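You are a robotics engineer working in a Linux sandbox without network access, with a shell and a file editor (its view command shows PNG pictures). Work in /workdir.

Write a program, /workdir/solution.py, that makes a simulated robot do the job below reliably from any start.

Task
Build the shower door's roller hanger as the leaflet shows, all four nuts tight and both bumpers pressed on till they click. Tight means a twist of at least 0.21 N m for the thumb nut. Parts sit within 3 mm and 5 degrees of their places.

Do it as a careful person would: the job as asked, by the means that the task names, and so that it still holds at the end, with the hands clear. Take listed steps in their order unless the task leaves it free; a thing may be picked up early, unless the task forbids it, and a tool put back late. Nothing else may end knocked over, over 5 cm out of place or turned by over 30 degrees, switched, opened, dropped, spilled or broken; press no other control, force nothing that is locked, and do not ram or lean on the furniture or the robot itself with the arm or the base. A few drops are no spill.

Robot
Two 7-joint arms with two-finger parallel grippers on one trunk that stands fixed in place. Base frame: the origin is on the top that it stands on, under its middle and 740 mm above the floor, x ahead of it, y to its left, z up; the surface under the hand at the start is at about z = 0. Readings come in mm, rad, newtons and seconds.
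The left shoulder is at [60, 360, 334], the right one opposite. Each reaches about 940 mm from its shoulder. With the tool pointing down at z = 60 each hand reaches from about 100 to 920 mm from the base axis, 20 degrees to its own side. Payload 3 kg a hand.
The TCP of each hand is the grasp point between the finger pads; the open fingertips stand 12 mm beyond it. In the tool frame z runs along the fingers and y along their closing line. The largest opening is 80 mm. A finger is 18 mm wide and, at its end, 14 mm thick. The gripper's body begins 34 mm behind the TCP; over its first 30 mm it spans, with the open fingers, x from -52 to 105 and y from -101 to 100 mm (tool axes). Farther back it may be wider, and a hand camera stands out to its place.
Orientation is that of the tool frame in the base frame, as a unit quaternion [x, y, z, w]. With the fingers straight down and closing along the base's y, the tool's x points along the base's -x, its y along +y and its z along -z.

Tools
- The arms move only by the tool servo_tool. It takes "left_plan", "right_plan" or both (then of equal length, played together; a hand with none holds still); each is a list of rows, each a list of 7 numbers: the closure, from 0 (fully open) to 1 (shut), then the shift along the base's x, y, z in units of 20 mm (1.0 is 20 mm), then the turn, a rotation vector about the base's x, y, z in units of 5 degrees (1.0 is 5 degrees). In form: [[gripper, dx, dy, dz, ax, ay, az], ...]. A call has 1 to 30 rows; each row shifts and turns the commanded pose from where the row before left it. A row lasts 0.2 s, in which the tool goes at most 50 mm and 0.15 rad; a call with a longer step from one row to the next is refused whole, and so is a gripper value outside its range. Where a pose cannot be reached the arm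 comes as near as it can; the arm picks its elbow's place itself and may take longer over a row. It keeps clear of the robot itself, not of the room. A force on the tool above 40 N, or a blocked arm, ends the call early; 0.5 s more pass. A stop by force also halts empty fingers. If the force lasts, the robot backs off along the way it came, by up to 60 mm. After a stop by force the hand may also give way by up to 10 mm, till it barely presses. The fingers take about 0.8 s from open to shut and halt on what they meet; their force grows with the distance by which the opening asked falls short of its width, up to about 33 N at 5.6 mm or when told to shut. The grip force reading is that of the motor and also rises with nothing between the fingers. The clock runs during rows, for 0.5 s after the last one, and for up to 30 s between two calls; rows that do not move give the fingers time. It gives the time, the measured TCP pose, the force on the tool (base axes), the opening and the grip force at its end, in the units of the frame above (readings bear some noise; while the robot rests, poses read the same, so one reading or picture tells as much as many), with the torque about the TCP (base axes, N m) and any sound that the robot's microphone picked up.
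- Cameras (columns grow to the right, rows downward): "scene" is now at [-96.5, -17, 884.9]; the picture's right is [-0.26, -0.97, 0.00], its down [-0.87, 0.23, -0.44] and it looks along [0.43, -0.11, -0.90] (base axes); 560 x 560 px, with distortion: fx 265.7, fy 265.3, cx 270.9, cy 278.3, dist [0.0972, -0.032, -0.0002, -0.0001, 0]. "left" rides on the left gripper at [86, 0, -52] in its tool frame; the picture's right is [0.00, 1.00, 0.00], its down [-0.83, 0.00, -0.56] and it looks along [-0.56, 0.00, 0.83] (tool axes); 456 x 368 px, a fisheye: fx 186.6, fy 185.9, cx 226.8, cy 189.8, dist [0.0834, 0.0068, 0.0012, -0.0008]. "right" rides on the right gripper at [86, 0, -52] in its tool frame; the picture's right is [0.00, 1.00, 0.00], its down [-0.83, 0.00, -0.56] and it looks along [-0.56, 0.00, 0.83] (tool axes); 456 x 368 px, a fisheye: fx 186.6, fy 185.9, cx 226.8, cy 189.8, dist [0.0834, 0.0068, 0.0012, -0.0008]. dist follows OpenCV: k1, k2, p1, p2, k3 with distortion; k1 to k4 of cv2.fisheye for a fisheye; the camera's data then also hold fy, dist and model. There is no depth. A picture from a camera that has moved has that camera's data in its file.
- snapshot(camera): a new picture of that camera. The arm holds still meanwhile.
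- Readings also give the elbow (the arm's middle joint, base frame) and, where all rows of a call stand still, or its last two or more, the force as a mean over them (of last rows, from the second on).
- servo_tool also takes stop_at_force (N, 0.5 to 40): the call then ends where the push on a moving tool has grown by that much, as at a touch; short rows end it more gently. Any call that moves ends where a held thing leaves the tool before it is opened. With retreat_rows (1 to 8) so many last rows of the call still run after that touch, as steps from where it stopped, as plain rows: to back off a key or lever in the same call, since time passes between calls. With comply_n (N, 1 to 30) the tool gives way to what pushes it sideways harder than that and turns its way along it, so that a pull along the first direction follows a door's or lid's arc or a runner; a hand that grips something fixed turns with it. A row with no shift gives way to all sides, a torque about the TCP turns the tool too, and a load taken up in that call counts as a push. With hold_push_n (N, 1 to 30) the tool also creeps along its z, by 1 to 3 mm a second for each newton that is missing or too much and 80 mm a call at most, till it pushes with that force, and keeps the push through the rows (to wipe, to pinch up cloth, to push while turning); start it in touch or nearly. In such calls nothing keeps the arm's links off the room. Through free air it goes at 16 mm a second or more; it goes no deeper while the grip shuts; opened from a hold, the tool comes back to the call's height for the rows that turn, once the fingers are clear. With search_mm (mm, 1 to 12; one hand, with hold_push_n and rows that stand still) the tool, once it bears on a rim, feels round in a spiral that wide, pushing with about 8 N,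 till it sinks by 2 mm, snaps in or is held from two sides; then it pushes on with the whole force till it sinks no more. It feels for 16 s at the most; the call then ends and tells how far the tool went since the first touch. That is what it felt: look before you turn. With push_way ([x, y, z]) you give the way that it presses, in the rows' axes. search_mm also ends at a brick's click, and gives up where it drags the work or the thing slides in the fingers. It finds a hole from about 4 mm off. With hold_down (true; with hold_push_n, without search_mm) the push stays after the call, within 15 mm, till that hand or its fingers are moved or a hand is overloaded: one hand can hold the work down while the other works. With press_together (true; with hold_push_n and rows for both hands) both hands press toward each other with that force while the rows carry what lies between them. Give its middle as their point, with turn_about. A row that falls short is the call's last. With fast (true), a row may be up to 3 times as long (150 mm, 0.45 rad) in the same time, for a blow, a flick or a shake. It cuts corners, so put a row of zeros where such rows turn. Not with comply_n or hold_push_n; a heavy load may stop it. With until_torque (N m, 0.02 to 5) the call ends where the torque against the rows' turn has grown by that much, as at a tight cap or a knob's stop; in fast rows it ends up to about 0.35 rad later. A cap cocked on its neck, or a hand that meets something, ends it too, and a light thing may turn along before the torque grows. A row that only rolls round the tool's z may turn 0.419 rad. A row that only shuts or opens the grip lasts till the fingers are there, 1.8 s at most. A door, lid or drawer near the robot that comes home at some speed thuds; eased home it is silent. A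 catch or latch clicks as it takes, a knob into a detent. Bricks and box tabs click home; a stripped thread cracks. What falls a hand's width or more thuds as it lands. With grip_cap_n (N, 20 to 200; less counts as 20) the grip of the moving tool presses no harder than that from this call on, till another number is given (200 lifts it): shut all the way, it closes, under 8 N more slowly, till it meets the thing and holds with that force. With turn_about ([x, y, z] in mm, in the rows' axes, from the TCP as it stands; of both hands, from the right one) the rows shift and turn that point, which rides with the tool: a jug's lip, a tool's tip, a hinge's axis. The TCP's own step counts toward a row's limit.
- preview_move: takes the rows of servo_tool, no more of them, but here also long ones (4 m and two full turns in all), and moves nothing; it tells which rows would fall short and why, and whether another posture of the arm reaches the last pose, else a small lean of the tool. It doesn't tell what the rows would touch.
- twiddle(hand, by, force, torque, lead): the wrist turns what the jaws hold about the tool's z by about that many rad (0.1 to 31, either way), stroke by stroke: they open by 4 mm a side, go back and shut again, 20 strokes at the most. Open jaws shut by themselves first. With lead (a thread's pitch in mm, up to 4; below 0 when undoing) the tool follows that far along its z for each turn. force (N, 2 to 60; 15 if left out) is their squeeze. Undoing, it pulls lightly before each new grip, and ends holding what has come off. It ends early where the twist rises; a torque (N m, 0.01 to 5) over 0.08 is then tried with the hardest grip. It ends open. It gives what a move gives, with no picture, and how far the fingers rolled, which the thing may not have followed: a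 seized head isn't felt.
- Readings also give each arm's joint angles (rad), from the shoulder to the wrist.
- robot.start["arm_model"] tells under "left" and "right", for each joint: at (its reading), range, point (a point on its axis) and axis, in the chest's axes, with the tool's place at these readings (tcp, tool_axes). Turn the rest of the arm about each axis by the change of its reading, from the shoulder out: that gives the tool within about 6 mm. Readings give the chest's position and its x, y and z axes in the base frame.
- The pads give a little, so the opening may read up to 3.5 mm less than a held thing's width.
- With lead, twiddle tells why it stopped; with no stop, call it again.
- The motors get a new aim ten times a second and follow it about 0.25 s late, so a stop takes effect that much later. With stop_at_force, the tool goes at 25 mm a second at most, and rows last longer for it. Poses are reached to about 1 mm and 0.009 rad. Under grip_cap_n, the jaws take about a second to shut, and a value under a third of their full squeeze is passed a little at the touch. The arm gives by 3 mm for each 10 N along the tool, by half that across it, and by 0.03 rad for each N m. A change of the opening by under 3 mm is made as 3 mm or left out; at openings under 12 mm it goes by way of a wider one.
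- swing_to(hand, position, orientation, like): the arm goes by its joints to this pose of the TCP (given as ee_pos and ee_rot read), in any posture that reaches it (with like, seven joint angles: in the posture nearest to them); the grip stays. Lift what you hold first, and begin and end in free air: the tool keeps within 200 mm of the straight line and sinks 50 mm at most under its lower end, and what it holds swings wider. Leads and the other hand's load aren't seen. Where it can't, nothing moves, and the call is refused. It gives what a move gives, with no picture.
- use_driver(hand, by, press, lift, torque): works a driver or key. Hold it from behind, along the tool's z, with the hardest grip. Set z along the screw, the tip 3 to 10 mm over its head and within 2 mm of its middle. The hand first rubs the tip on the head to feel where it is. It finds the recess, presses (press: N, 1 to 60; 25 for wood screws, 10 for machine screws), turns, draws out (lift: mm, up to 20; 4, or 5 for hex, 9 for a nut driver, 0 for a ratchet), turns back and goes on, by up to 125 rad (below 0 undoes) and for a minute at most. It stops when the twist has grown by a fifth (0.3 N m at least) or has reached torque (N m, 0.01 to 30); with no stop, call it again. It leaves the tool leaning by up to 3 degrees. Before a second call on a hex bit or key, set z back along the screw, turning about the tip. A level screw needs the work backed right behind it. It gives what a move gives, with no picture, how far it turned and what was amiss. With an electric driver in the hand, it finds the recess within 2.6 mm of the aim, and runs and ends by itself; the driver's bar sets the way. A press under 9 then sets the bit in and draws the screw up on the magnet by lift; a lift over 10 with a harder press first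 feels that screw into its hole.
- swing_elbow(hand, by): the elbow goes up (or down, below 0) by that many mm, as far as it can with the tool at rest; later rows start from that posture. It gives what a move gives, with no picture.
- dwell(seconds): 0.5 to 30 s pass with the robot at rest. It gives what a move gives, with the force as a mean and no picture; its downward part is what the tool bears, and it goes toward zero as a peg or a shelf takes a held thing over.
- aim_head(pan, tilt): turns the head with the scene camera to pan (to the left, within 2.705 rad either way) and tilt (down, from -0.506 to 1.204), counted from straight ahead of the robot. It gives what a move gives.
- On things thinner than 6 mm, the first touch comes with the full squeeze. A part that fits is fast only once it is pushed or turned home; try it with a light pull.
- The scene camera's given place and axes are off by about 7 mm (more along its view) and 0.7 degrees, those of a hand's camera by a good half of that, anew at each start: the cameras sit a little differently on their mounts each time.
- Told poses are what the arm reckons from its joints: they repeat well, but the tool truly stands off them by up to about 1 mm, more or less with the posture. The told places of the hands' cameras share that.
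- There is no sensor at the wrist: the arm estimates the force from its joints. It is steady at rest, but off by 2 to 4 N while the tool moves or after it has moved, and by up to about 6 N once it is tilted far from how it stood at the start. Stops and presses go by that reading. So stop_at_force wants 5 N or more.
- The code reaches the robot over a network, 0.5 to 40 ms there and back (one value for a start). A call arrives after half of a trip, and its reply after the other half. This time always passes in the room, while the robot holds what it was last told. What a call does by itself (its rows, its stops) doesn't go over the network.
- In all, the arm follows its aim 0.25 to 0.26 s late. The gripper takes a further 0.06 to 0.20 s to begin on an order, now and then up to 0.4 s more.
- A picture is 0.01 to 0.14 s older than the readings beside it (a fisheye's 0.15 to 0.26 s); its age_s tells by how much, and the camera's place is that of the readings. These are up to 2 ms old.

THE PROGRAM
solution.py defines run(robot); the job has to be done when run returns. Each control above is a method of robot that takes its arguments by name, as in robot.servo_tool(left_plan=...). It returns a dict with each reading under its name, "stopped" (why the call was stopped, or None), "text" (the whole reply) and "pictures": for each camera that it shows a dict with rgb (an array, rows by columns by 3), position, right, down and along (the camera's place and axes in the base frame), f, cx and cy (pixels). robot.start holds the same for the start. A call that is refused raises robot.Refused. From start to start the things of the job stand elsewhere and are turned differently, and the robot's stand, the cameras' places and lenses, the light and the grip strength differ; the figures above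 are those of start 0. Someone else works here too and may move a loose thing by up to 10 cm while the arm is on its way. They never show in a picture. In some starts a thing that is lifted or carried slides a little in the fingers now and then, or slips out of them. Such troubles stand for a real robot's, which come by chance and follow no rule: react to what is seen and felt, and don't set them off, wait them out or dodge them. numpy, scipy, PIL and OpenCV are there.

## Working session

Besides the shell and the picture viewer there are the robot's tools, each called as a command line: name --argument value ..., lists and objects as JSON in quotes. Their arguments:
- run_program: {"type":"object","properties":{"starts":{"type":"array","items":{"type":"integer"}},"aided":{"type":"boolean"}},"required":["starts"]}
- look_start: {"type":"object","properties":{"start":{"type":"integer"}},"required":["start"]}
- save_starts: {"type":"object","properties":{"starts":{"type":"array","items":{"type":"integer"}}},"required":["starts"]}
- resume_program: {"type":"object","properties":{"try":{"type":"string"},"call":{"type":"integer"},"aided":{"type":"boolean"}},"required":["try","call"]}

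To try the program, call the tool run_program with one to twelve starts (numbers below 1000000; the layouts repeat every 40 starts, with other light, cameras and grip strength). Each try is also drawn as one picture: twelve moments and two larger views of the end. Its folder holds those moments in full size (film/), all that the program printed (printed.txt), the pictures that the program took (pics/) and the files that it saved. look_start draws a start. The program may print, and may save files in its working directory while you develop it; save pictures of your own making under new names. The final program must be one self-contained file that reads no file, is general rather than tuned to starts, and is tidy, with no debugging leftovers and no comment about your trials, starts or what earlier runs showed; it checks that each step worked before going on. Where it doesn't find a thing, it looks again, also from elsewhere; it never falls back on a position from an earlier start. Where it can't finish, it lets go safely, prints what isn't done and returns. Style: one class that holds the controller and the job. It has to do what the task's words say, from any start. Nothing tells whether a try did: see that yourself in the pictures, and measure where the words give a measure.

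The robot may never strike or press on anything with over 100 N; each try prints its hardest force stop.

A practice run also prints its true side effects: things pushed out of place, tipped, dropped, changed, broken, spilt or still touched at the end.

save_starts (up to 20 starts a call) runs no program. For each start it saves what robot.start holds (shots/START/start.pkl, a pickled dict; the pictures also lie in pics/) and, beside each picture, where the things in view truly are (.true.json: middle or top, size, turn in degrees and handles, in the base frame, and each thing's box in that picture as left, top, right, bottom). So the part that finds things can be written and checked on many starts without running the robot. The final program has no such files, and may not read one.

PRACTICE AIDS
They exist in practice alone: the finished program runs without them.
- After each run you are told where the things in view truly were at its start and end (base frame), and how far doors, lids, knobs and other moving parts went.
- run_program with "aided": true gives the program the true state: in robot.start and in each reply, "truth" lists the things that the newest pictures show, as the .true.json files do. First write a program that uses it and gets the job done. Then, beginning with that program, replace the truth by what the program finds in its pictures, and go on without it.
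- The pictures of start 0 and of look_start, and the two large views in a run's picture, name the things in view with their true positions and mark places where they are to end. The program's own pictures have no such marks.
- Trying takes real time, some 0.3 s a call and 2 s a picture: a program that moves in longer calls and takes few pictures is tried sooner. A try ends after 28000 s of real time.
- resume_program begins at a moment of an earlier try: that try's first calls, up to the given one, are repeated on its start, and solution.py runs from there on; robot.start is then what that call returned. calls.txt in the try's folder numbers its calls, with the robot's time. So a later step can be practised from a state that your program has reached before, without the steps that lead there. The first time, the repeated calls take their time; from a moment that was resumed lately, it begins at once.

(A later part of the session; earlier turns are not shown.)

run_program --starts '[22,31,32,33,34,35,36,37,39,0,13,18]' --aided true

```text
start 22: the program ran to its end; ended at 1543 s after 1290 calls; force stops 0; side effects: none; picture: runs/025_start22/film.png
truly, at the start (base frame, mm): gasket strip middle [98.0, -182.0, 14.0], turned -130.0 degrees; clamp bar middle [152.0, -227.0, 15.0], turned -130.0 degrees; axle bush middle [612.0, 268.0, 10.0], turned 26.0 degrees; door roller middle [505.0, 149.0, 8.0], turned -68.0 degrees; thick washer middle [438.0, 52.0, 21.0], turned -127.0 degrees; pane sleeve middle [454.0, 331.0, 5.0], turned 65.0 degrees; axle bush middle [182.0, 165.0, 10.0], turned -111.0 degrees; door roller middle [323.0, 138.0, 8.0], turned 118.0 degrees; thick washer middle [402.0, 4.0, 21.0], turned -127.0 degrees; pane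 sleeve middle [271.0, 365.0, 5.0], turned 144.0 degrees; thumb nut middle [6.0, -188.0, 6.0], turned -13.0 degrees; thumb nut middle [-12.0, -95.0, 6.0], turned -12.0 degrees; end bumper middle [29.0, -141.0, 9.0], turned 83.0 degrees; thumb nut middle [288.0, -76.0, 6.0], turned -129.0 degrees; thumb nut middle [-112.0, 60.0, 6.0], turned -105.0 degrees; end bumper middle [11.0, 142.0, 9.0], turned -126.0 degrees
truly, at the end (base frame, mm): gasket strip middle [174.0, 37.0, 10.0], turned -135.0 degrees; clamp bar middle [175.0, 38.0, 25.0], turned -135.0 degrees; door roller middle [265.0, 46.0, 19.0], turned -68.0 degrees; thick washer middle [265.0, 46.0, 30.0], turned -128.0 degrees; pane sleeve middle [206.0, 69.0, 17.0], turned 50.0 degrees; door roller middle [167.0, -54.0, 19.0], turned 179.0 degrees; thumb nut middle [206.0, 70.0, 34.0], turned -10.0 degrees; thumb nut middle [142.0, 6.0, 34.0], turned 25.0 degrees; end bumper middle [246.0, 111.0, 19.0], turned 130.0 degrees; thumb nut middle [265.0, 46.0, 39.0], turned -12.0 degrees; thumb nut middle [167.0, -54.0, 39.0], turned -153.0 degrees; end bumper middle [101.0, -36.0, 19.0], turned 169.0 degrees
Trouble: the clamp bar has tipped between the fingers.
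The roller hanger is built.
t 1542.9 calls 1290 previews 85 looks 92 cpu 80

start 31: the program ran to its end; ended at 1045 s after 699 calls; force stops 0; side effects: none; picture: runs/025_start31/film.png
truly, at the start (base frame, mm): gasket strip middle [424.0, -286.0, 14.0], turned -77.0 degrees; clamp bar middle [492.0, -271.0, 15.0], turned -77.0 degrees; axle bush middle [163.0, -51.0, 10.0], turned 73.0 degrees; door roller middle [468.0, 61.0, 8.0], turned -137.0 degrees; thick washer middle [341.0, 237.0, 21.0], turned -61.0 degrees; pane sleeve middle [336.0, 306.0, 5.0], turned -26.0 degrees; axle bush middle [234.0, 140.0, 10.0], turned -109.0 degrees; door roller middle [145.0, 197.0, 8.0], turned 68.0 degrees; thick washer middle [370.0, 185.0, 21.0], turned -61.0 degrees; pane sleeve middle [461.0, 378.0, 5.0], turned 46.0 degrees; thumb nut middle [451.0, -113.0, 6.0], turned 148.0 degrees; thumb nut middle [353.0, -357.0, 6.0], turned 52.0 degrees; end bumper middle [150.0, -188.0, 9.0], turned 34.0 degrees; thumb nut middle [506.0, -141.0, 6.0], turned 66.0 degrees; thumb nut middle [235.0, -111.0, 6.0], turned 33.0 degrees; end bumper middle [211.0, -43.0, 9.0], turned -144.0 degrees
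truly, at the end (base frame, mm): gasket strip middle [295.0, -47.0, 10.0], turned -93.0 degrees; clamp bar middle [295.0, -47.0, 25.0], turned -93.0 degrees; door roller middle [358.0, 21.0, 19.0], turned 131.0 degrees; thick washer middle [358.0, 21.0, 30.0], turned -18.0 degrees; door roller middle [352.0, -119.0, 19.0], turned 65.0 degrees; thick washer middle [352.0, -119.0, 30.0], turned -65.0 degrees; thumb nut middle [358.0, 21.0, 39.0], turned -37.0 degrees; thumb nut middle [294.0, -91.0, 34.0], turned -21.0 degrees; end bumper middle [300.0, 57.0, 19.0], turned 16.0 degrees; thumb nut middle [351.0, -119.0, 39.0], turned 58.0 degrees; thumb nut middle [298.0, -1.0, 34.0], turned -23.0 degrees; end bumper middle [291.0, -149.0, 19.0], turned 162.0 degrees
The roller hanger is built.
t 1045.0 calls 699 previews 61 looks 72 cpu 36

start 32: the program ran to its end; ended at 1173 s after 860 calls; force stops 0; side effects: none; picture: runs/025_start32/film.png
truly, at the start (base frame, mm): gasket strip middle [374.0, -364.0, 14.0], turned -80.0 degrees; clamp bar middle [443.0, -352.0, 15.0], turned -80.0 degrees; axle bush middle [206.0, 8.0, 10.0], turned -21.0 degrees; door roller middle [214.0, -154.0, 8.0], turned -171.0 degrees; thick washer middle [369.0, 224.0, 21.0], turned -105.0 degrees; pane sleeve middle [168.0, 259.0, 5.0], turned 1.0 degrees; axle bush middle [195.0, 122.0, 10.0], turned -100.0 degrees; door roller middle [418.0, 318.0, 8.0], turned 68.0 degrees; thick washer middle [353.0, 166.0, 21.0], turned -105.0 degrees; pane sleeve middle [149.0, 202.0, 5.0], turned 129.0 degrees; thumb nut middle [420.0, -193.0, 6.0], turned 69.0 degrees; thumb nut middle [210.0, -233.0, 6.0], turned 125.0 degrees; end bumper middle [367.0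, -498.0, 9.0], turned -174.0 degrees; thumb nut middle [138.0, -116.0, 6.0], turned -168.0 degrees; thumb nut middle [600.0, -313.0, 6.0], turned -89.0 degrees; end bumper middle [450.0, -90.0, 9.0], turned 29.0 degrees
truly, at the end (base frame, mm): gasket strip middle [297.0, -49.0, 10.0], turned -92.0 degrees; clamp bar middle [296.0, -50.0, 25.0], turned -91.0 degrees; door roller middle [353.0, -120.0, 19.0], turned 159.0 degrees; thick washer middle [354.0, -121.0, 30.0], turned -106.0 degrees; door roller middle [357.0, 19.0, 19.0], turned 127.0 degrees; thick washer middle [357.0, 19.0, 30.0], turned -107.0 degrees; thumb nut middle [357.0, 19.0, 39.0], turned 20.0 degrees; thumb nut middle [298.0, -5.0, 34.0], turned 124.0 degrees; end bumper middle [294.0, -153.0, 19.0], turned 14.0 degrees; thumb nut middle [295.0, -95.0, 34.0], turned -173.0 degrees; thumb nut middle [354.0, -121.0, 39.0], turned -102.0 degrees; end bumper middle [299.0, 53.0, 19.0], turned 54.0 degrees
Trouble: the nut slipped out of the fingers.
Trouble: the bumper slipped out of the fingers.
The roller hanger is built.
t 1172.9 calls 860 previews 139 looks 80 cpu 50

start 33: the program ran to its end; ended at 1132 s after 847 calls; force stops 0; side effects: none; picture: runs/025_start33/film.png
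truly, at the start (base frame, mm): gasket strip middle [366.0, -241.0, 14.0], turned -70.0 degrees; clamp bar middle [431.0, -217.0, 15.0], turned -70.0 degrees; axle bush middle [194.0, 226.0, 10.0], turned -68.0 degrees; door roller middle [125.0, 186.0, 8.0], turned -106.0 degrees; thick washer middle [468.0, 330.0, 21.0], turned -102.0 degrees; pane sleeve middle [392.0, 232.0, 5.0], turned -124.0 degrees; axle bush middle [482.0, 428.0, 10.0], turned -72.0 degrees; thick washer middle [456.0, 271.0, 21.0], turned -102.0 degrees; thumb nut middle [202.0, 92.0, 6.0], turned 82.0 degrees; thumb nut middle [433.0, 72.0, 6.0], turned -180.0 degrees; end bumper middle [234.0, -281.0, 9.0], turned 162.0 degrees; thumb nut middle [169.0, -91.0, 6.0], turned -27.0 degrees; thumb nut middle [286.0, -155.0, 6.0], turned 154.0 degrees; end bumper middle [73.0, -137.0, 9.0], turned 32.0 degrees; peg block middle [462.0, 301.0, 12.0], turned -102.0 degrees; leaflet middle [628.0, 102.0, 133.0], turned -96.0 degrees
truly, at the end (base frame, mm): gasket strip middle [293.0, 51.0, 10.0], turned -92.0 degrees; clamp bar middle [293.0, 51.0, 25.0], turned -92.0 degrees; door roller middle [355.0, 120.0, 19.0], turned -63.0 degrees; thick washer middle [355.0, 119.0, 30.0], turned -134.0 degrees; door roller middle [350.0, -20.0, 19.0], turned -8.0 degrees; thick washer middle [350.0, -20.0, 30.0], turned -73.0 degrees; thumb nut middle [295.0, 96.0, 34.0], turned 119.0 degrees; thumb nut middle [355.0, 120.0, 39.0], turned 115.0 degrees; end bumper middle [290.0, -52.0, 19.0], turned -172.0 degrees; thumb nut middle [292.0, 6.0, 34.0], turned -125.0 degrees; thumb nut middle [350.0, -20.0, 39.0], turned 123.0 degrees; end bumper middle [297.0, 154.0, 19.0], turned -10.0 degrees
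The roller hanger is built.
t 1132.4 calls 847 previews 130 looks 76 cpu 41

start 34: the program ran to its end; ended at 2410 s after 1189 calls; force stops 0; side effects: none; picture: runs/025_start34/film.png
truly, at the start (base frame, mm): gasket strip middle [339.0, -255.0, 14.0], turned -83.0 degrees; clamp bar middle [409.0, -246.0, 15.0], turned -83.0 degrees; axle bush middle [596.0, 308.0, 10.0], turned -119.0 degrees; door roller middle [177.0, 62.0, 8.0], turned 32.0 degrees; thick washer middle [468.0, 316.0, 21.0], turned -83.0 degrees; pane sleeve middle [265.0, 449.0, 5.0], turned 78.0 degrees; axle bush middle [311.0, 211.0, 10.0], turned 94.0 degrees; door roller middle [197.0, 253.0, 8.0], turned 179.0 degrees; thick washer middle [475.0, 256.0, 21.0], turned -83.0 degrees; pane sleeve middle [274.0, 257.0, 5.0], turned 84.0 degrees; thumb nut middle [528.0, 69.0, 6.0], turned 87.0 degrees; thumb nut middle [423.0, 162.0, 6.0], turned 1.0 degrees; end bumper middle [465.0, -108.0, 9.0], turned 12.0 degrees; thumb nut middle [186.0, -238.0, 6.0], turned 75.0 degrees; thumb nut middle [487.0, -43.0, 6.0], turned 23.0 degrees; end bumper middle [151.0, -25.0, 9.0], turned -100.0 degrees
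truly, at the end (base frame, mm): gasket strip middle [322.0, 51.0, 24.0], turned -91.0 degrees; clamp bar middle [409.0, -246.0, 15.0], turned -83.0 degrees; door roller middle [360.0, 120.0, 19.0], turned 46.0 degrees; door roller middle [355.0, -20.0, 19.0], turned 163.0 degrees; thumb nut middle [528.0, 69.0, 6.0], turned 87.0 degrees; thumb nut middle [355.0, -20.0, 39.0], turned -94.0 degrees; end bumper middle [465.0, -108.0, 9.0], turned 12.0 degrees; thumb nut middle [186.0, -238.0, 6.0], turned 75.0 degrees; thumb nut middle [360.0, 120.0, 39.0], turned 0.0 degrees; end bumper middle [151.0, -25.0, 9.0], turned -100.0 degrees; hanger plate middle [332.0, 51.0, 22.0], turned -92.0 degrees
Trouble: the nut slipped out of the fingers.
Trouble: the gasket slipped out of the fingers.
Trouble: the fingers did not close on the gasket.
Trouble: it found no way there; nothing moved.
Trouble: it found no way there; nothing moved.
CAP at gasket (clamp studs)
t 2409.9 calls 1190 previews 233 looks 177 cpu 366

start 35: the program ran to its end; ended at 1038 s after 669 calls; force stops 0; side effects: none; picture: runs/025_start35/film.png
truly, at the start (base frame, mm): gasket strip middle [294.0, -312.0, 14.0], turned -125.0 degrees; clamp bar middle [351.0, -353.0, 15.0], turned -125.0 degrees; axle bush middle [342.0, 115.0, 10.0], turned -97.0 degrees; door roller middle [209.0, 215.0, 8.0], turned -36.0 degrees; thick washer middle [386.0, 274.0, 21.0], turned -71.0 degrees; pane sleeve middle [332.0, 385.0, 5.0], turned -11.0 degrees; axle bush middle [523.0, 245.0, 10.0], turned -25.0 degrees; door roller middle [288.0, 320.0, 8.0], turned 19.0 degrees; thick washer middle [405.0, 217.0, 21.0], turned -71.0 degrees; pane sleeve middle [531.0, 302.0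, 5.0], turned -68.0 degrees; thumb nut middle [474.0, -441.0, 6.0], turned 127.0 degrees; thumb nut middle [373.0, -454.0, 6.0], turned -53.0 degrees; end bumper middle [457.0, -352.0, 9.0], turned 73.0 degrees; thumb nut middle [218.0, -130.0, 6.0], turned -157.0 degrees; thumb nut middle [481.0, -233.0, 6.0], turned 121.0 degrees; end bumper middle [465.0, -68.0, 9.0], turned 70.0 degrees
truly, at the end (base frame, mm): gasket strip middle [297.0, -50.0, 10.0], turned -92.0 degrees; clamp bar middle [297.0, -48.0, 25.0], turned -91.0 degrees; door roller middle [358.0, 19.0, 19.0], turned 18.0 degrees; thick washer middle [354.0, -120.0, 30.0], turned -115.0 degrees; door roller middle [354.0, -120.0, 19.0], turned -57.0 degrees; thick washer middle [358.0, 19.0, 30.0], turned 1.0 degrees; thumb nut middle [358.0, 19.0, 39.0], turned 77.0 degrees; thumb nut middle [296.0, -94.0, 34.0], turned -19.0 degrees; end bumper middle [300.0, 54.0, 19.0], turned 112.0 degrees; thumb nut middle [299.0, -4.0, 34.0], turned 179.0 degrees; thumb nut middle [354.0, -121.0, 39.0], turned 116.0 degrees; end bumper middle [294.0, -152.0, 19.0], turned -50.0 degrees
The roller hanger is built.
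t 1037.8 calls 669 previews 61 looks 70 cpu 48

start 36: the program ran to its end; ended at 1206 s after 831 calls; force stops 0; side effects: none; picture: runs/025_start36/film.png
truly, at the start (base frame, mm): gasket strip middle [370.0, -318.0, 14.0], turned -98.0 degrees; clamp bar middle [440.0, -328.0, 15.0], turned -98.0 degrees; axle bush middle [482.0, -86.0, 10.0], turned -66.0 degrees; door roller middle [159.0, -86.0, 8.0], turned -133.0 degrees; thick washer middle [383.0, 270.0, 21.0], turned -57.0 degrees; pane sleeve middle [123.0, 106.0, 5.0], turned 174.0 degrees; axle bush middle [173.0, 258.0, 10.0], turned -45.0 degrees; door roller middle [287.0, 405.0, 8.0], turned -133.0 degrees; thick washer middle [416.0, 220.0, 21.0], turned -57.0 degrees; pane sleeve middle [465.0, 62.0, 5.0], turned -32.0 degrees; thumb nut middle [292.0, -287.0, 6.0], turned 158.0 degrees; thumb nut middle [432.0, -11.0, 6.0], turned 89.0 degrees; end bumper middle [526.0, -300.0, 9.0], turned -33.0 degrees; thumb nut middle [381.0, -208.0, 6.0], turned -20.0 degrees; thumb nut middle [231.0, -307.0, 6.0], turned -9.0 degrees; end bumper middle [495.0, -10.0, 9.0], turned 18.0 degrees
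truly, at the end (base frame, mm): gasket strip middle [296.0, -47.0, 10.0], turned -92.0 degrees; clamp bar middle [296.0, -48.0, 25.0], turned -92.0 degrees; door roller middle [356.0, 20.0, 19.0], turned -166.0 degrees; door roller middle [352.0, -119.0, 19.0], turned 0.0 degrees; thick washer middle [357.0, 20.0, 30.0], turned 15.0 degrees; thumb nut middle [297.0, -3.0, 34.0], turned 121.0 degrees; thumb nut middle [357.0, 20.0, 39.0], turned 103.0 degrees; end bumper middle [300.0, 55.0, 19.0], turned -46.0 degrees; thumb nut middle [352.0, -120.0, 39.0], turned -96.0 degrees; thumb nut middle [294.0, -93.0, 34.0], turned -90.0 degrees; end bumper middle [292.0, -151.0, 19.0], turned -31.0 degrees
The roller hanger is built.
t 1206.5 calls 831 previews 70 looks 84 cpu 44

start 37: the program ran to its end; ended at 1003 s after 696 calls; force stops 0; side effects: none; picture: runs/025_start37/film.png
truly, at the start (base frame, mm): gasket strip middle [391.0, -175.0, 14.0], turned -96.0 degrees; clamp bar middle [460.0, -182.0, 15.0], turned -96.0 degrees; axle bush middle [511.0, 213.0, 10.0], turned -13.0 degrees; door roller middle [211.0, 87.0, 8.0], turned -2.0 degrees; thick washer middle [404.0, 359.0, 21.0], turned -108.0 degrees; pane sleeve middle [564.0, 382.0, 5.0], turned -159.0 degrees; axle bush middle [497.0, 91.0, 10.0], turned -132.0 degrees; door roller middle [200.0, 274.0, 8.0], turned -63.0 degrees; thick washer middle [385.0, 302.0, 21.0], turned -108.0 degrees; pane sleeve middle [483.0, 303.0, 5.0], turned -125.0 degrees; thumb nut middle [317.0, -104.0, 6.0], turned 94.0 degrees; thumb nut middle [479.0, 24.0, 6.0], turned 134.0 degrees; end bumper middle [213.0, -43.0, 9.0], turned 66.0 degrees; thumb nut middle [155.0, -50.0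, 6.0], turned 112.0 degrees; thumb nut middle [312.0, -191.0, 6.0], turned 104.0 degrees; end bumper middle [435.0, 99.0, 9.0], turned -85.0 degrees
truly, at the end (base frame, mm): gasket strip middle [294.0, 102.0, 10.0], turned -90.0 degrees; clamp bar middle [294.0, 101.0, 25.0], turned -90.0 degrees; door roller middle [354.0, 171.0, 19.0], turned 73.0 degrees; thick washer middle [353.0, 31.0, 30.0], turned -108.0 degrees; door roller middle [353.0, 31.0, 19.0], turned -124.0 degrees; thick washer middle [353.0, 171.0, 30.0], turned -48.0 degrees; thumb nut middle [294.0, 146.0, 34.0], turned 73.0 degrees; thumb nut middle [353.0, 171.0, 39.0], turned 88.0 degrees; end bumper middle [295.0, 204.0, 19.0], turned 47.0 degrees; thumb nut middle [294.0, 56.0, 34.0], turned 14.0 degrees; thumb nut middle [353.0, 31.0, 39.0], turned 23.0 degrees; end bumper middle [294.0, -2.0, 19.0], turned 6.0 degrees
The roller hanger is built.
t 1003.4 calls 696 previews 56 looks 70 cpu 36

start 39: the program ran to its end; ended at 1154 s after 761 calls; force stops 0; side effects: none; picture: runs/025_start39/film.png
truly, at the start (base frame, mm): gasket strip middle [449.0, -122.0, 14.0], turned -125.0 degrees; clamp bar middle [506.0, -162.0, 15.0], turned -125.0 degrees; axle bush middle [452.0, 461.0, 10.0], turned 176.0 degrees; door roller middle [402.0, 535.0, 8.0], turned 161.0 degrees; thick washer middle [326.0, 465.0, 21.0], turned -100.0 degrees; pane sleeve middle [515.0, 166.0, 5.0], turned 54.0 degrees; axle bush middle [519.0, 355.0, 10.0], turned 72.0 degrees; door roller middle [185.0, 237.0, 8.0], turned -2.0 degrees; thick washer middle [316.0, 406.0, 21.0], turned -100.0 degrees; pane sleeve middle [290.0, 558.0, 5.0], turned 16.0 degrees;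 thumb nut middle [297.0, -76.0, 6.0], turned 22.0 degrees; thumb nut middle [444.0, -9.0, 6.0], turned 168.0 degrees; end bumper middle [356.0, -49.0, 9.0], turned 36.0 degrees; thumb nut middle [223.0, 72.0, 6.0], turned 108.0 degrees; thumb nut middle [151.0, -133.0, 6.0], turned -115.0 degrees; end bumper middle [142.0, 25.0, 9.0], turned -100.0 degrees
truly, at the end (base frame, mm): gasket strip middle [294.0, 151.0, 10.0], turned -91.0 degrees; clamp bar middle [293.0, 152.0, 25.0], turned -91.0 degrees; door roller middle [353.0, 221.0, 19.0], turned 129.0 degrees; thick washer middle [351.0, 81.0, 30.0], turned -131.0 degrees; door roller middle [352.0, 81.0, 19.0], turned -18.0 degrees; thumb nut middle [351.0, 81.0, 39.0], turned -13.0 degrees; thumb nut middle [354.0, 221.0, 39.0], turned 122.0 degrees; end bumper middle [296.0, 255.0, 19.0], turned 78.0 degrees; thumb nut middle [294.0, 197.0, 34.0], turned 72.0 degrees; thumb nut middle [293.0, 107.0, 34.0], turned 154.0 degrees; end bumper middle [292.0, 49.0, 19.0], turned 57.0 degrees
The roller hanger is built.
t 1153.7 calls 761 previews 68 looks 77 cpu 39

start 0: the program ran to its end; ended at 1068 s after 738 calls; force stops 0; side effects: none; picture: runs/025_start0/film.png
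truly, at the start (base frame, mm): gasket strip middle [325.0, -281.0, 14.0], turned -91.0 degrees; clamp bar middle [395.0, -283.0, 15.0], turned -91.0 degrees; axle bush middle [465.0, 257.0, 10.0], turned -117.0 degrees; door roller middle [423.0, 183.0, 8.0], turned 113.0 degrees; thick washer middle [435.0, 107.0, 21.0], turned -84.0 degrees; pane sleeve middle [414.0, 282.0, 5.0], turned 167.0 degrees; axle bush middle [237.0, 57.0, 10.0], turned -16.0 degrees; door roller middle [197.0, -107.0, 8.0], turned 2.0 degrees; thick washer middle [441.0, 47.0, 21.0], turned -84.0 degrees; pane sleeve middle [268.0, 146.0, 5.0], turned -109.0 degrees; thumb nut middle [327.0, -389.0, 6.0], turned 104.0 degrees; thumb nut middle [465.0, -104.0, 6.0], turned -98.0 degrees; end bumper middle [201.0, -277.0, 9.0], turned 81.0 degrees; thumb nut middle [206.0, -469.0, 6.0], turned 0.0 degrees; thumb nut middle [110.0, -103.0, 6.0], turned -27.0 degrees; end bumper middle [234.0, -221.0, 9.0], turned 51.0 degrees
truly, at the end (base frame, mm): gasket strip middle [293.0, -51.0, 10.0], turned -90.0 degrees; clamp bar middle [294.0, -50.0, 25.0], turned -91.0 degrees; door roller middle [353.0, 20.0, 19.0], turned 68.0 degrees; thick washer middle [353.0, 19.0, 30.0], turned -100.0 degrees; door roller middle [352.0, -120.0, 19.0], turned 1.0 degrees; thumb nut middle [294.0, -5.0, 34.0], turned 81.0 degrees; thumb nut middle [353.0, 19.0, 39.0], turned -175.0 degrees; end bumper middle [293.0, -153.0, 19.0], turned 60.0 degrees; thumb nut middle [293.0, -95.0, 34.0], turned 83.0 degrees; thumb nut middle [352.0, -121.0, 39.0], turned -26.0 degrees; end bumper middle [294.0, 53.0, 19.0], turned -153.0 degrees
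The roller hanger is built.
t 1068.1 calls 738 previews 66 looks 78 cpu 40

start 13: the program ran to its end; ended at 1167 s after 794 calls; force stops 0; side effects: none; picture: runs/025_start13/film.png
truly, at the start (base frame, mm): gasket strip middle [468.0, -228.0, 14.0], turned -86.0 degrees; clamp bar middle [538.0, -224.0, 15.0], turned -86.0 degrees; axle bush middle [305.0, 272.0, 10.0], turned -50.0 degrees; door roller middle [212.0, -21.0, 8.0], turned 45.0 degrees; thick washer middle [402.0, 316.0, 21.0], turned -88.0 degrees; pane sleeve middle [424.0, 494.0, 5.0], turned -51.0 degrees; axle bush middle [215.0, 187.0, 10.0], turned 145.0 degrees; door roller middle [259.0, 372.0, 8.0], turned 5.0 degrees; thick washer middle [405.0, 256.0, 21.0], turned -88.0 degrees; pane sleeve middle [123.0, 241.0, 5.0], turned 39.0 degrees; thumb nut middle [403.0, -186.0, 6.0], turned -170.0 degrees; thumb nut middle [210.0, -115.0, 6.0], turned 72.0 degrees; end bumper middle [443.0, -99.0, 9.0], turned 168.0 degrees; thumb nut middle [346.0, -287.0, 6.0], turned -138.0 degrees; thumb nut middle [441.0, 105.0, 6.0], turned 91.0 degrees; end bumper middle [415.0, -308.0, 9.0], turned -32.0 degrees
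truly, at the end (base frame, mm): gasket strip middle [297.0, 52.0, 10.0], turned -93.0 degrees; clamp bar middle [297.0, 53.0, 25.0], turned -92.0 degrees; door roller middle [358.0, 120.0, 19.0], turned 118.0 degrees; thick washer middle [359.0, 120.0, 30.0], turned -45.0 degrees; door roller middle [354.0, -19.0, 19.0], turned -28.0 degrees; thick washer middle [354.0, -20.0, 30.0], turned -104.0 degrees; thumb nut middle [353.0, -20.0, 39.0], turned -122.0 degrees; thumb nut middle [295.0, 7.0, 34.0], turned 42.0 degrees; end bumper middle [301.0, 155.0, 19.0], turned 9.0 degrees; thumb nut middle [299.0, 97.0, 34.0], turned -157.0 degrees; thumb nut middle [359.0, 120.0, 39.0], turned 62.0 degrees; end bumper middle [293.0, -51.0, 19.0], turned -51.0 degrees
Trouble: the bumper slipped out of the fingers.
Trouble: the bumper slipped out of the fingers.
The roller hanger is built.
t 1166.7 calls 794 previews 70 looks 80 cpu 42

start 18: the program ran to its end; ended at 1164 s after 818 calls; force stops 0; side effects: none; picture: runs/025_start18/film.png
truly, at the start (base frame, mm): gasket strip middle [336.0, -285.0, 14.0], turned -123.0 degrees; clamp bar middle [395.0, -323.0, 15.0], turned -123.0 degrees; axle bush middle [393.0, 442.0, 10.0], turned 85.0 degrees; door roller middle [176.0, 43.0, 8.0], turned 161.0 degrees; thick washer middle [418.0, 233.0, 21.0], turned -68.0 degrees; pane sleeve middle [510.0, 128.0, 5.0], turned 60.0 degrees; axle bush middle [241.0, 354.0, 10.0], turned -24.0 degrees; door roller middle [335.0, 273.0, 8.0], turned -125.0 degrees; thick washer middle [440.0, 177.0, 21.0], turned -68.0 degrees; pane sleeve middle [245.0, 209.0, 5.0], turned -100.0 degrees; thumb nut middle [515.0, -121.0, 6.0], turned -105.0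 degrees; thumb nut middle [251.0, 114.0, 6.0], turned 144.0 degrees; end bumper middle [154.0, -169.0, 9.0], turned 178.0 degrees; thumb nut middle [184.0, -341.0, 6.0], turned -109.0 degrees; thumb nut middle [221.0, -110.0, 6.0], turned 84.0 degrees; end bumper middle [115.0, -109.0, 9.0], turned -103.0 degrees
truly, at the end (base frame, mm): gasket strip middle [295.0, -44.0, 10.0], turned -92.0 degrees; clamp bar middle [294.0, -46.0, 25.0], turned -92.0 degrees; door roller middle [352.0, -116.0, 19.0], turned -171.0 degrees; thick washer middle [352.0, -117.0, 30.0], turned -130.0 degrees; door roller middle [355.0, 24.0, 19.0], turned 174.0 degrees; thick washer middle [355.0, 24.0, 30.0], turned 4.0 degrees; thumb nut middle [296.0, 0.0, 34.0], turned -158.0 degrees; thumb nut middle [355.0, 23.0, 39.0], turned -159.0 degrees; end bumper middle [297.0, 58.0, 19.0], turned 40.0 degrees; thumb nut middle [293.0, -90.0, 34.0], turned 165.0 degrees; thumb nut middle [351.0, -117.0, 39.0], turned 52.0 degrees; end bumper middle [292.0, -148.0, 19.0], turned -172.0 degrees
The roller hanger is built.
t 1163.7 calls 818 previews 72 looks 87 cpu 53
```

```bash
cd /workdir && cp -r src tmp/src_025 && ls runs | tail -20 && wc -l src/*.py solution.py && ls runs/025_start34 | head -50
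```

```text
024_start17
024_start18
024_start20
024_start21
024_start22
024_start23
024_start27
024_start30
025_start0
025_start13
025_start18
025_start22
025_start31
025_start32
025_start33
025_start34
025_start35
025_start36
025_start37
025_start39
   132 src/a0_head.py
   112 src/a1_shapes.py
   216 src/a2_vision.py
   228 src/b0_motion.py
   197 src/c0_plan.py
   244 src/d0_look.py
   279 src/e0_handle.py
   244 src/f0_job.py
     2 src/y0_run.py
    57 src/z_debug.py
  1711 solution.py
  3422 total
calls.txt
film
film.png
log.txt
pics
printed.txt
solution.py
v001_calibrate.pkl
v002_calibrate.pkl
v003_calibrate.pkl
v004_look_from.pkl
v005_look_from.pkl
v006_look_from.pkl
v007_look_from.pkl
v008_look_from.pkl
v009_look_from.pkl
v010_calibrate.pkl
v011_calibrate.pkl
v012_calibrate.pkl
v013_look_from.pkl
v014_look_from.pkl
v015_look_from.pkl
v016_pick.pkl
v017_face_seat.pkl
v018_fasten.pkl
v019_pick.pkl
v020_set_down.pkl
v021_set_down.pkl
v022_pick.pkl
v023_face_seat.pkl
v024_fasten.pkl
v025_pick.pkl
v026_face_seat.pkl
v027_fasten.pkl
v028_pick.pkl
v029_set_down.pkl
v030_set_down.pkl
v031_look_from.pkl
v032_pick.pkl
v033_face_seat.pkl
v034_fasten.pkl
v035_pick.pkl
v036_face_seat.pkl
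v037_fasten.pkl
v038_pick.pkl
v039_face_seat.pkl
v040_fasten.pkl
v041_pick.pkl
v042_look_from.pkl
v043_pick.pkl
```

```bash
cd /workdir && cat src/a0_head.py src/a1_shapes.py
```

```text
"""Builds the shower door's roller hanger: bushes, rollers, washers and nuts on the axle studs;
gasket, sleeves, clamp bar and nuts on the clamp studs; a bumper on each pin.

Lengths are in mm and angles in rad. A tool pose is (x, y, z, yaw, lean): the fingers close along
a level line that yaw turns about the vertical, and lean tips the tool about that line (above 0:
the hand camera goes up). Yaw is not wrapped, so it also tells how far the wrist is wound.
"""
from itertools import chain, islice, product
from types import SimpleNamespace

import cv2
import numpy as np
from scipy.optimize import least_squares
from scipy.spatial.transform import Rotation

DEG = np.pi / 180
TAU = 2 * np.pi
UP = np.array([0.0, 0.0, 1.0])
HANDS = ("left", "right")
OTHER = {"left": "right", "right": "left"}
CAMERA_AT = np.array([86.0, 0.0, -52.0])
CAMERA_LOOKS = np.array([-0.559, 0.0, 0.829])

PLATE = SimpleNamespace(half=(56.0, 120.0), corner=14.5, top=8.0, under=3.5)
LEAFLET = SimpleNamespace(half=(97.0, 210.0), top=266.0, foot=9.0, slope=58.4 * DEG)
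LEVEL = np.eye(3)[:2]
UPSIDE_DOWN = np.diag([-1.0, 1.0, -1.0])
LEANS = np.array([-32, -25, -12, 0, 15, 30, 42, 50]) * DEG
STEEP_LEANS = np.array([-32, -25, 42, 50, 55]) * DEG
TRAVEL_Z = 90.0
LOOK_BACK = 45.0
PITCH = 1.25
THREAD = 15.0
TIGHT = 0.24
SEEN_SEATED = 4.5


class Mishap(Exception):
    """A step went wrong and may be tried again."""


# ---------------------------------------------------------------------- geometry

def unit(v):
    return v / np.maximum(np.linalg.norm(v, axis=-1, keepdims=True), 1e-9)


def wrap(angle, period=TAU):
    return (angle + period / 2) % period - period / 2


def heading(yaw):
    return np.array([np.cos(yaw), np.sin(yaw), 0.0])


def turned(yaw):
    return Rotation.from_rotvec(yaw * UP).as_matrix()


def tipped(angle):
    return Rotation.from_rotvec([0, angle, 0]).as_matrix()


def tool_axes(poses):
    """The tool's axes, as the columns of a matrix, for one pose or many."""
    poses = np.asarray(poses, float)
    cy, sy, cl, sl = np.cos(poses[..., 3]), np.sin(poses[..., 3]), np.cos(poses[..., 4]), np.sin(poses[..., 4])
    x = np.stack([-cy * cl, -sy * cl, sl], -1)
    y = np.stack([-sy, cy, 0 * cy], -1)
    return np.stack([x, y, np.cross(x, y)], -1)


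def shifted(poses, offset):
    poses = np.array(poses, float)
    poses[..., :3] += offset
    return poses


def backed(poses, distance):
    return shifted(poses, -tool_axes(poses)[..., 2] * np.asarray(distance)[..., None])


def raised(poses, height):
    """Backed along the fingers till the TCP is at least that high."""
    poses = np.asarray(poses, float)
    return backed(poses, np.maximum(height - poses[..., 2], 0) / np.cos(poses[..., 4]))


def prism(place, yaw, half, radius, top):
    """An upright obstacle: a rectangle of these half sizes, grown by the radius."""
    return np.array([place[0], place[1], yaw, half[0], half[1], radius, top], float)


def prism_distance(points, prisms):
    """From each point to each prism; the prisms' index comes last."""
    x, y, yaw, half_x, half_y, radius, top = np.asarray(prisms, float).reshape(-1, 7).T
    dx, dy = points[..., :1] - x, points[..., 1:2] - y
    along = np.maximum(np.abs(dx * np.cos(yaw) + dy * np.sin(yaw)) - half_x, 0)
    across = np.maximum(np.abs(dy * np.cos(yaw) - dx * np.sin(yaw)) - half_y, 0)
    side, above = np.hypot(along, across) - radius, points[..., 2:] - top
    return np.hypot(np.maximum(side, 0), np.maximum(above, 0)) + np.minimum(np.maximum(side, above), 0)


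def hand_spheres(opening):
    """Spheres (x, y, z, radius) in the tool frame that fill the fingers, hand, camera and wrist."""
    pad = opening / 2
    half = [(x, pad + y, 9, 3) for x in (-6, 0, 6) for y in (3, 11)]
    half += [(0, pad + 9, -1, 9), (0, pad + 12, -13, 11), (0, pad + 15, -25, 12)]
    half += [(x, y, -50, 16) for x in (-10, 10) for y in (14, 38, 62, 85)]
    half += [(0, y, -80, 29) for y in (15, 45, 73)]
    half += [(-44, y, z, 9) for y in (7, 22) for z in (-54, -80)]
    whole = half + [(x, -y, z, r) for x, y, z, r in half]
    whole += [(92, 0, -64, 19), (60, 0, -82, 9), (45, 45, -135, 28), (0, 0, -145, 46), (0, 0, -190, 48), (0, 0, -235, 50)]
    return np.array(whole, float)


def lowest_tcp(lean):
    """The TCP's height above a surface that the fingertips just clear."""
    return 13.2 * np.cos(lean) + 9.8 * np.abs(np.sin(lean))


def by_fingertips(poses):
    """The poses that bring the lowest of the shut fingertips to where these poses have the TCP."""
    poses = np.asarray(poses, float)
    return shifted(backed(poses, 12), 9 * np.sign(poses[..., 4:]) * tool_axes(poses)[..., 0])


def hand_side(poses):
    """The level direction from the fingertips to a leaning hand."""
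    return np.sign(poses[:, 4:]) * np.c_[np.cos(poses[:, 3]), np.sin(poses[:, 3]), np.zeros(len(poses))]


# ---------------------------------------------------------------------- the parts and their seats

def rim(half, corner, spacing):
    """Points round a rectangle with rounded corners (or a circle), and their outward normals."""
    inner = np.array(half) - corner
    count = 4 * int(np.ceil(max(corner * TAU / spacing, 16) / 4)) if corner else 0
    normals = [heading(TAU * (k + 0.5) / count)[:2] for k in range(count)]
    points = [np.sign(normal) * inner + corner * normal for normal in normals]
    for normal in np.array([[1, 0], [-1, 0], [0, 1], [0, -1]]):
        count = int(2 * inner @ np.abs(normal[::-1]) / spacing)
        points += [normal * half + normal[::-1] * inner * (2 * (k + 0.5) / count - 1) for k in range(count)]
        normals += [normal] * count
    return np.c_[points, np.zeros(len(points))], np.c_[normals, np.zeros(len(normals))]


def circle(radius):
    return rim((radius, radius), radius, 3.0)


def make_kind(name, count, width, height, hole, grip, tint, rings=None, hub=None, length=0, blind=False, store=0.0):
    """A kind of part, with its edges about its middle; z runs along its bore and x along a strip.

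    grip: the TCP's height above its bottom. tint: ranges of brightness, warmth and redness against the table's.
    rings: (radius, height) of its round edges if it is no plain cylinder. store: how high it lies at first."""
    half = (length / 2 or width / 2, width / 2)
    holes_at = (-45, 45) if length else (0,)
    rings, edges = np.array(rings or [(width / 2, 0), (width / 2, height)], float), []
    taper = np.arctan2(rings[-2, 0] - rings[-1, 0], rings[-1, 1] - rings[-2, 1])
    for radius, z in rings:
        points, normals = rim(half, 0, 4.0) if length else circle(radius)
        edges.append((points + UP * z, normals, normals, np.full(len(points), 1 if z else -1)))
    for radius in filter(None, (hole, hub)):
        points, normals = circle(radius)
        edges += [(points + [x, 0, z], normals, 0 * normals, np.full(len(points), 1 if z else -1))
                  for x in holes_at for z in ((0,) if blind else (0, height))]
    points, outward, sides, ends = map(np.concatenate, zip(*edges))
    flanks = [(side * width / 2, z - height / 2) for z in np.arange(3, height - 2, 2.5) for side in (1, -1) if not length]
    return SimpleNamespace(name=name, count=count, width=width, height=height, hole=hole, grip=grip, store=store,
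                           tint=np.array(tint).T, length=length, holes_at=holes_at, blind=blind, one_way=bool(taper > 0),
                           radius=rings[:, 0].max(), rings=rings - [0, height / 2], on_side=tipped(TAU / 4 + taper),
                           points=points - UP * height / 2, tangents=np.cross(UP, outward), sides=sides, ends=ends,
                           flanks=np.array(flanks).reshape(-1, 2))


GREY = [(-0.4, -0.07), (-0.16, 0.02)]
BUSH = make_kind("bush", 2, 15, 20, 4.6, 20, [(-1.2, 0.7), (0.22, 1.3), (-0.03, 0.3)], [(11, 0), (11, 3), (7.5, 20)])
ROLLER = make_kind("roller", 2, 50, 16, 8, 14, [(-0.15, 0.9), *GREY], hub=13)
WASHER = make_kind("washer", 2, 27, 5, 4.5, 12.5, [(-2.6, -0.55), (-0.4, 0.15), (-0.15, 0.12)], store=18)
NUT = make_kind("nut", 4, 28, 12, 4.7, 16, [(-0.6, 0.9), *GREY])
GASKET = make_kind("gasket", 1, 32, 4, 5, 11.5, [(-1.0, 0.3), (0.45, 1.4), (0.3, 0.9)], length=140, store=12)
SLEEVE = make_kind("sleeve", 2, 18, 10, 4.6, 13, [(-1.3, 0.3), (-1.5, -0.4), (-0.8, -0.17)])
BAR = make_kind("clamp bar", 1, 32, 6, 5, 12, [(-0.7, 0.8), *GREY], length=140, store=12)
BUMPER = make_kind("bumper", 2, 18, 22, 4.3, 19, [(-1.1, 0.1), *GREY], [(9, 0), (8, 21.6)], blind=True)
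KINDS = (GASKET, BAR, ROLLER, WASHER, BUSH, SLEEVE, NUT, BUMPER)

AXLE_STUD, CLAMP_STUD, PIN = (26, 70, 44), (-33, 45, 39), (-33, 103, 18)
# The part, its stud (x, y, top), the height of its seat and how well a picture must match for it to count as there.
LEAFLET_STEPS = [(BUSH, AXLE_STUD, 8, 0.33), (ROLLER, AXLE_STUD, 11, 0.4), (WASHER, AXLE_STUD, 28, 0.46),
                 (NUT, AXLE_STUD, 33, 0.39), (GASKET, CLAMP_STUD, 8, 0.4), (SLEEVE, CLAMP_STUD, 12, 0.37),
                 (BAR, CLAMP_STUD, 22, 0.45), (NUT, CLAMP_STUD, 28, 0.3), (BUMPER, PIN, 8, 0.4)]
SEATS = [SimpleNamespace(kind=kind, middle=np.array([x, side * y, bottom + kind.height / 2]), on_end=top - bottom,
                         least_match=match, name={1: "left ", 0: "", -1: "right "}[side] + kind.name
                         + {AXLE_STUD: " (axle stud)", CLAMP_STUD: " (clamp studs)", PIN: ""}[x, y, top])
         for kind, (x, y, top), bottom, match in LEAFLET_STEPS for side in ((0,) if kind.length else (1, -1))]


def standing(thing):
    return abs(thing.axes[2, 2]) > 0.7


def upright(thing):
    return standing(thing) and (thing.axes[2, 2] > 0 or not thing.kind.one_way)


def half_height(kind, axes):
    """How far the part reaches below its middle when it is turned like this."""
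    steep = axes[..., 2, 2:]
    return np.max(np.sqrt(np.maximum(1 - steep ** 2, 0)) * (kind.length / 2 or kind.rings[:, 0]) - steep * kind.rings[:, 1], -1)


def yaw_of(thing):
    x, y, _ = thing.axes[:, 0 if standing(thing) else 2]
    return np.arctan2(y, x)


def across(thing, poses):
    """Whether the fingers close square to the part's bore in these poses."""
    return np.abs(tool_axes(poses)[..., 1] @ thing.axes[:, 2]) < 0.2


def widest(thing):
    """The most that can lie between fingers that close on the part."""
    kind = thing.kind
    return kind.width if upright(thing) else 2 * kind.radius if standing(thing) else np.hypot(2 * kind.radius, kind.height)


def prism_of(thing):
    kind, top = thing.kind, thing.place[2] + half_height(thing.kind, -thing.axes)
    if kind.length:
        return prism(thing.place, yaw_of(thing), (kind.length / 2, kind.width / 2), 0, top)
    if standing(thing):
        return prism(thing.place, 0, (0, 0), kind.radius, top)
    return prism(thing.place, yaw_of(thing), (kind.height / 2, kind.radius), 0, top)


def spheres_of(thing):
    """Spheres that cover the part."""
    along = np.linspace(-60, 60, 7) if thing.kind.length else np.zeros(1)
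    radius = np.hypot(thing.kind.radius, thing.kind.height / 2) + 2
    return np.c_[thing.place + np.outer(along, thing.axes[:, 0]), np.full(len(along), radius)]
```

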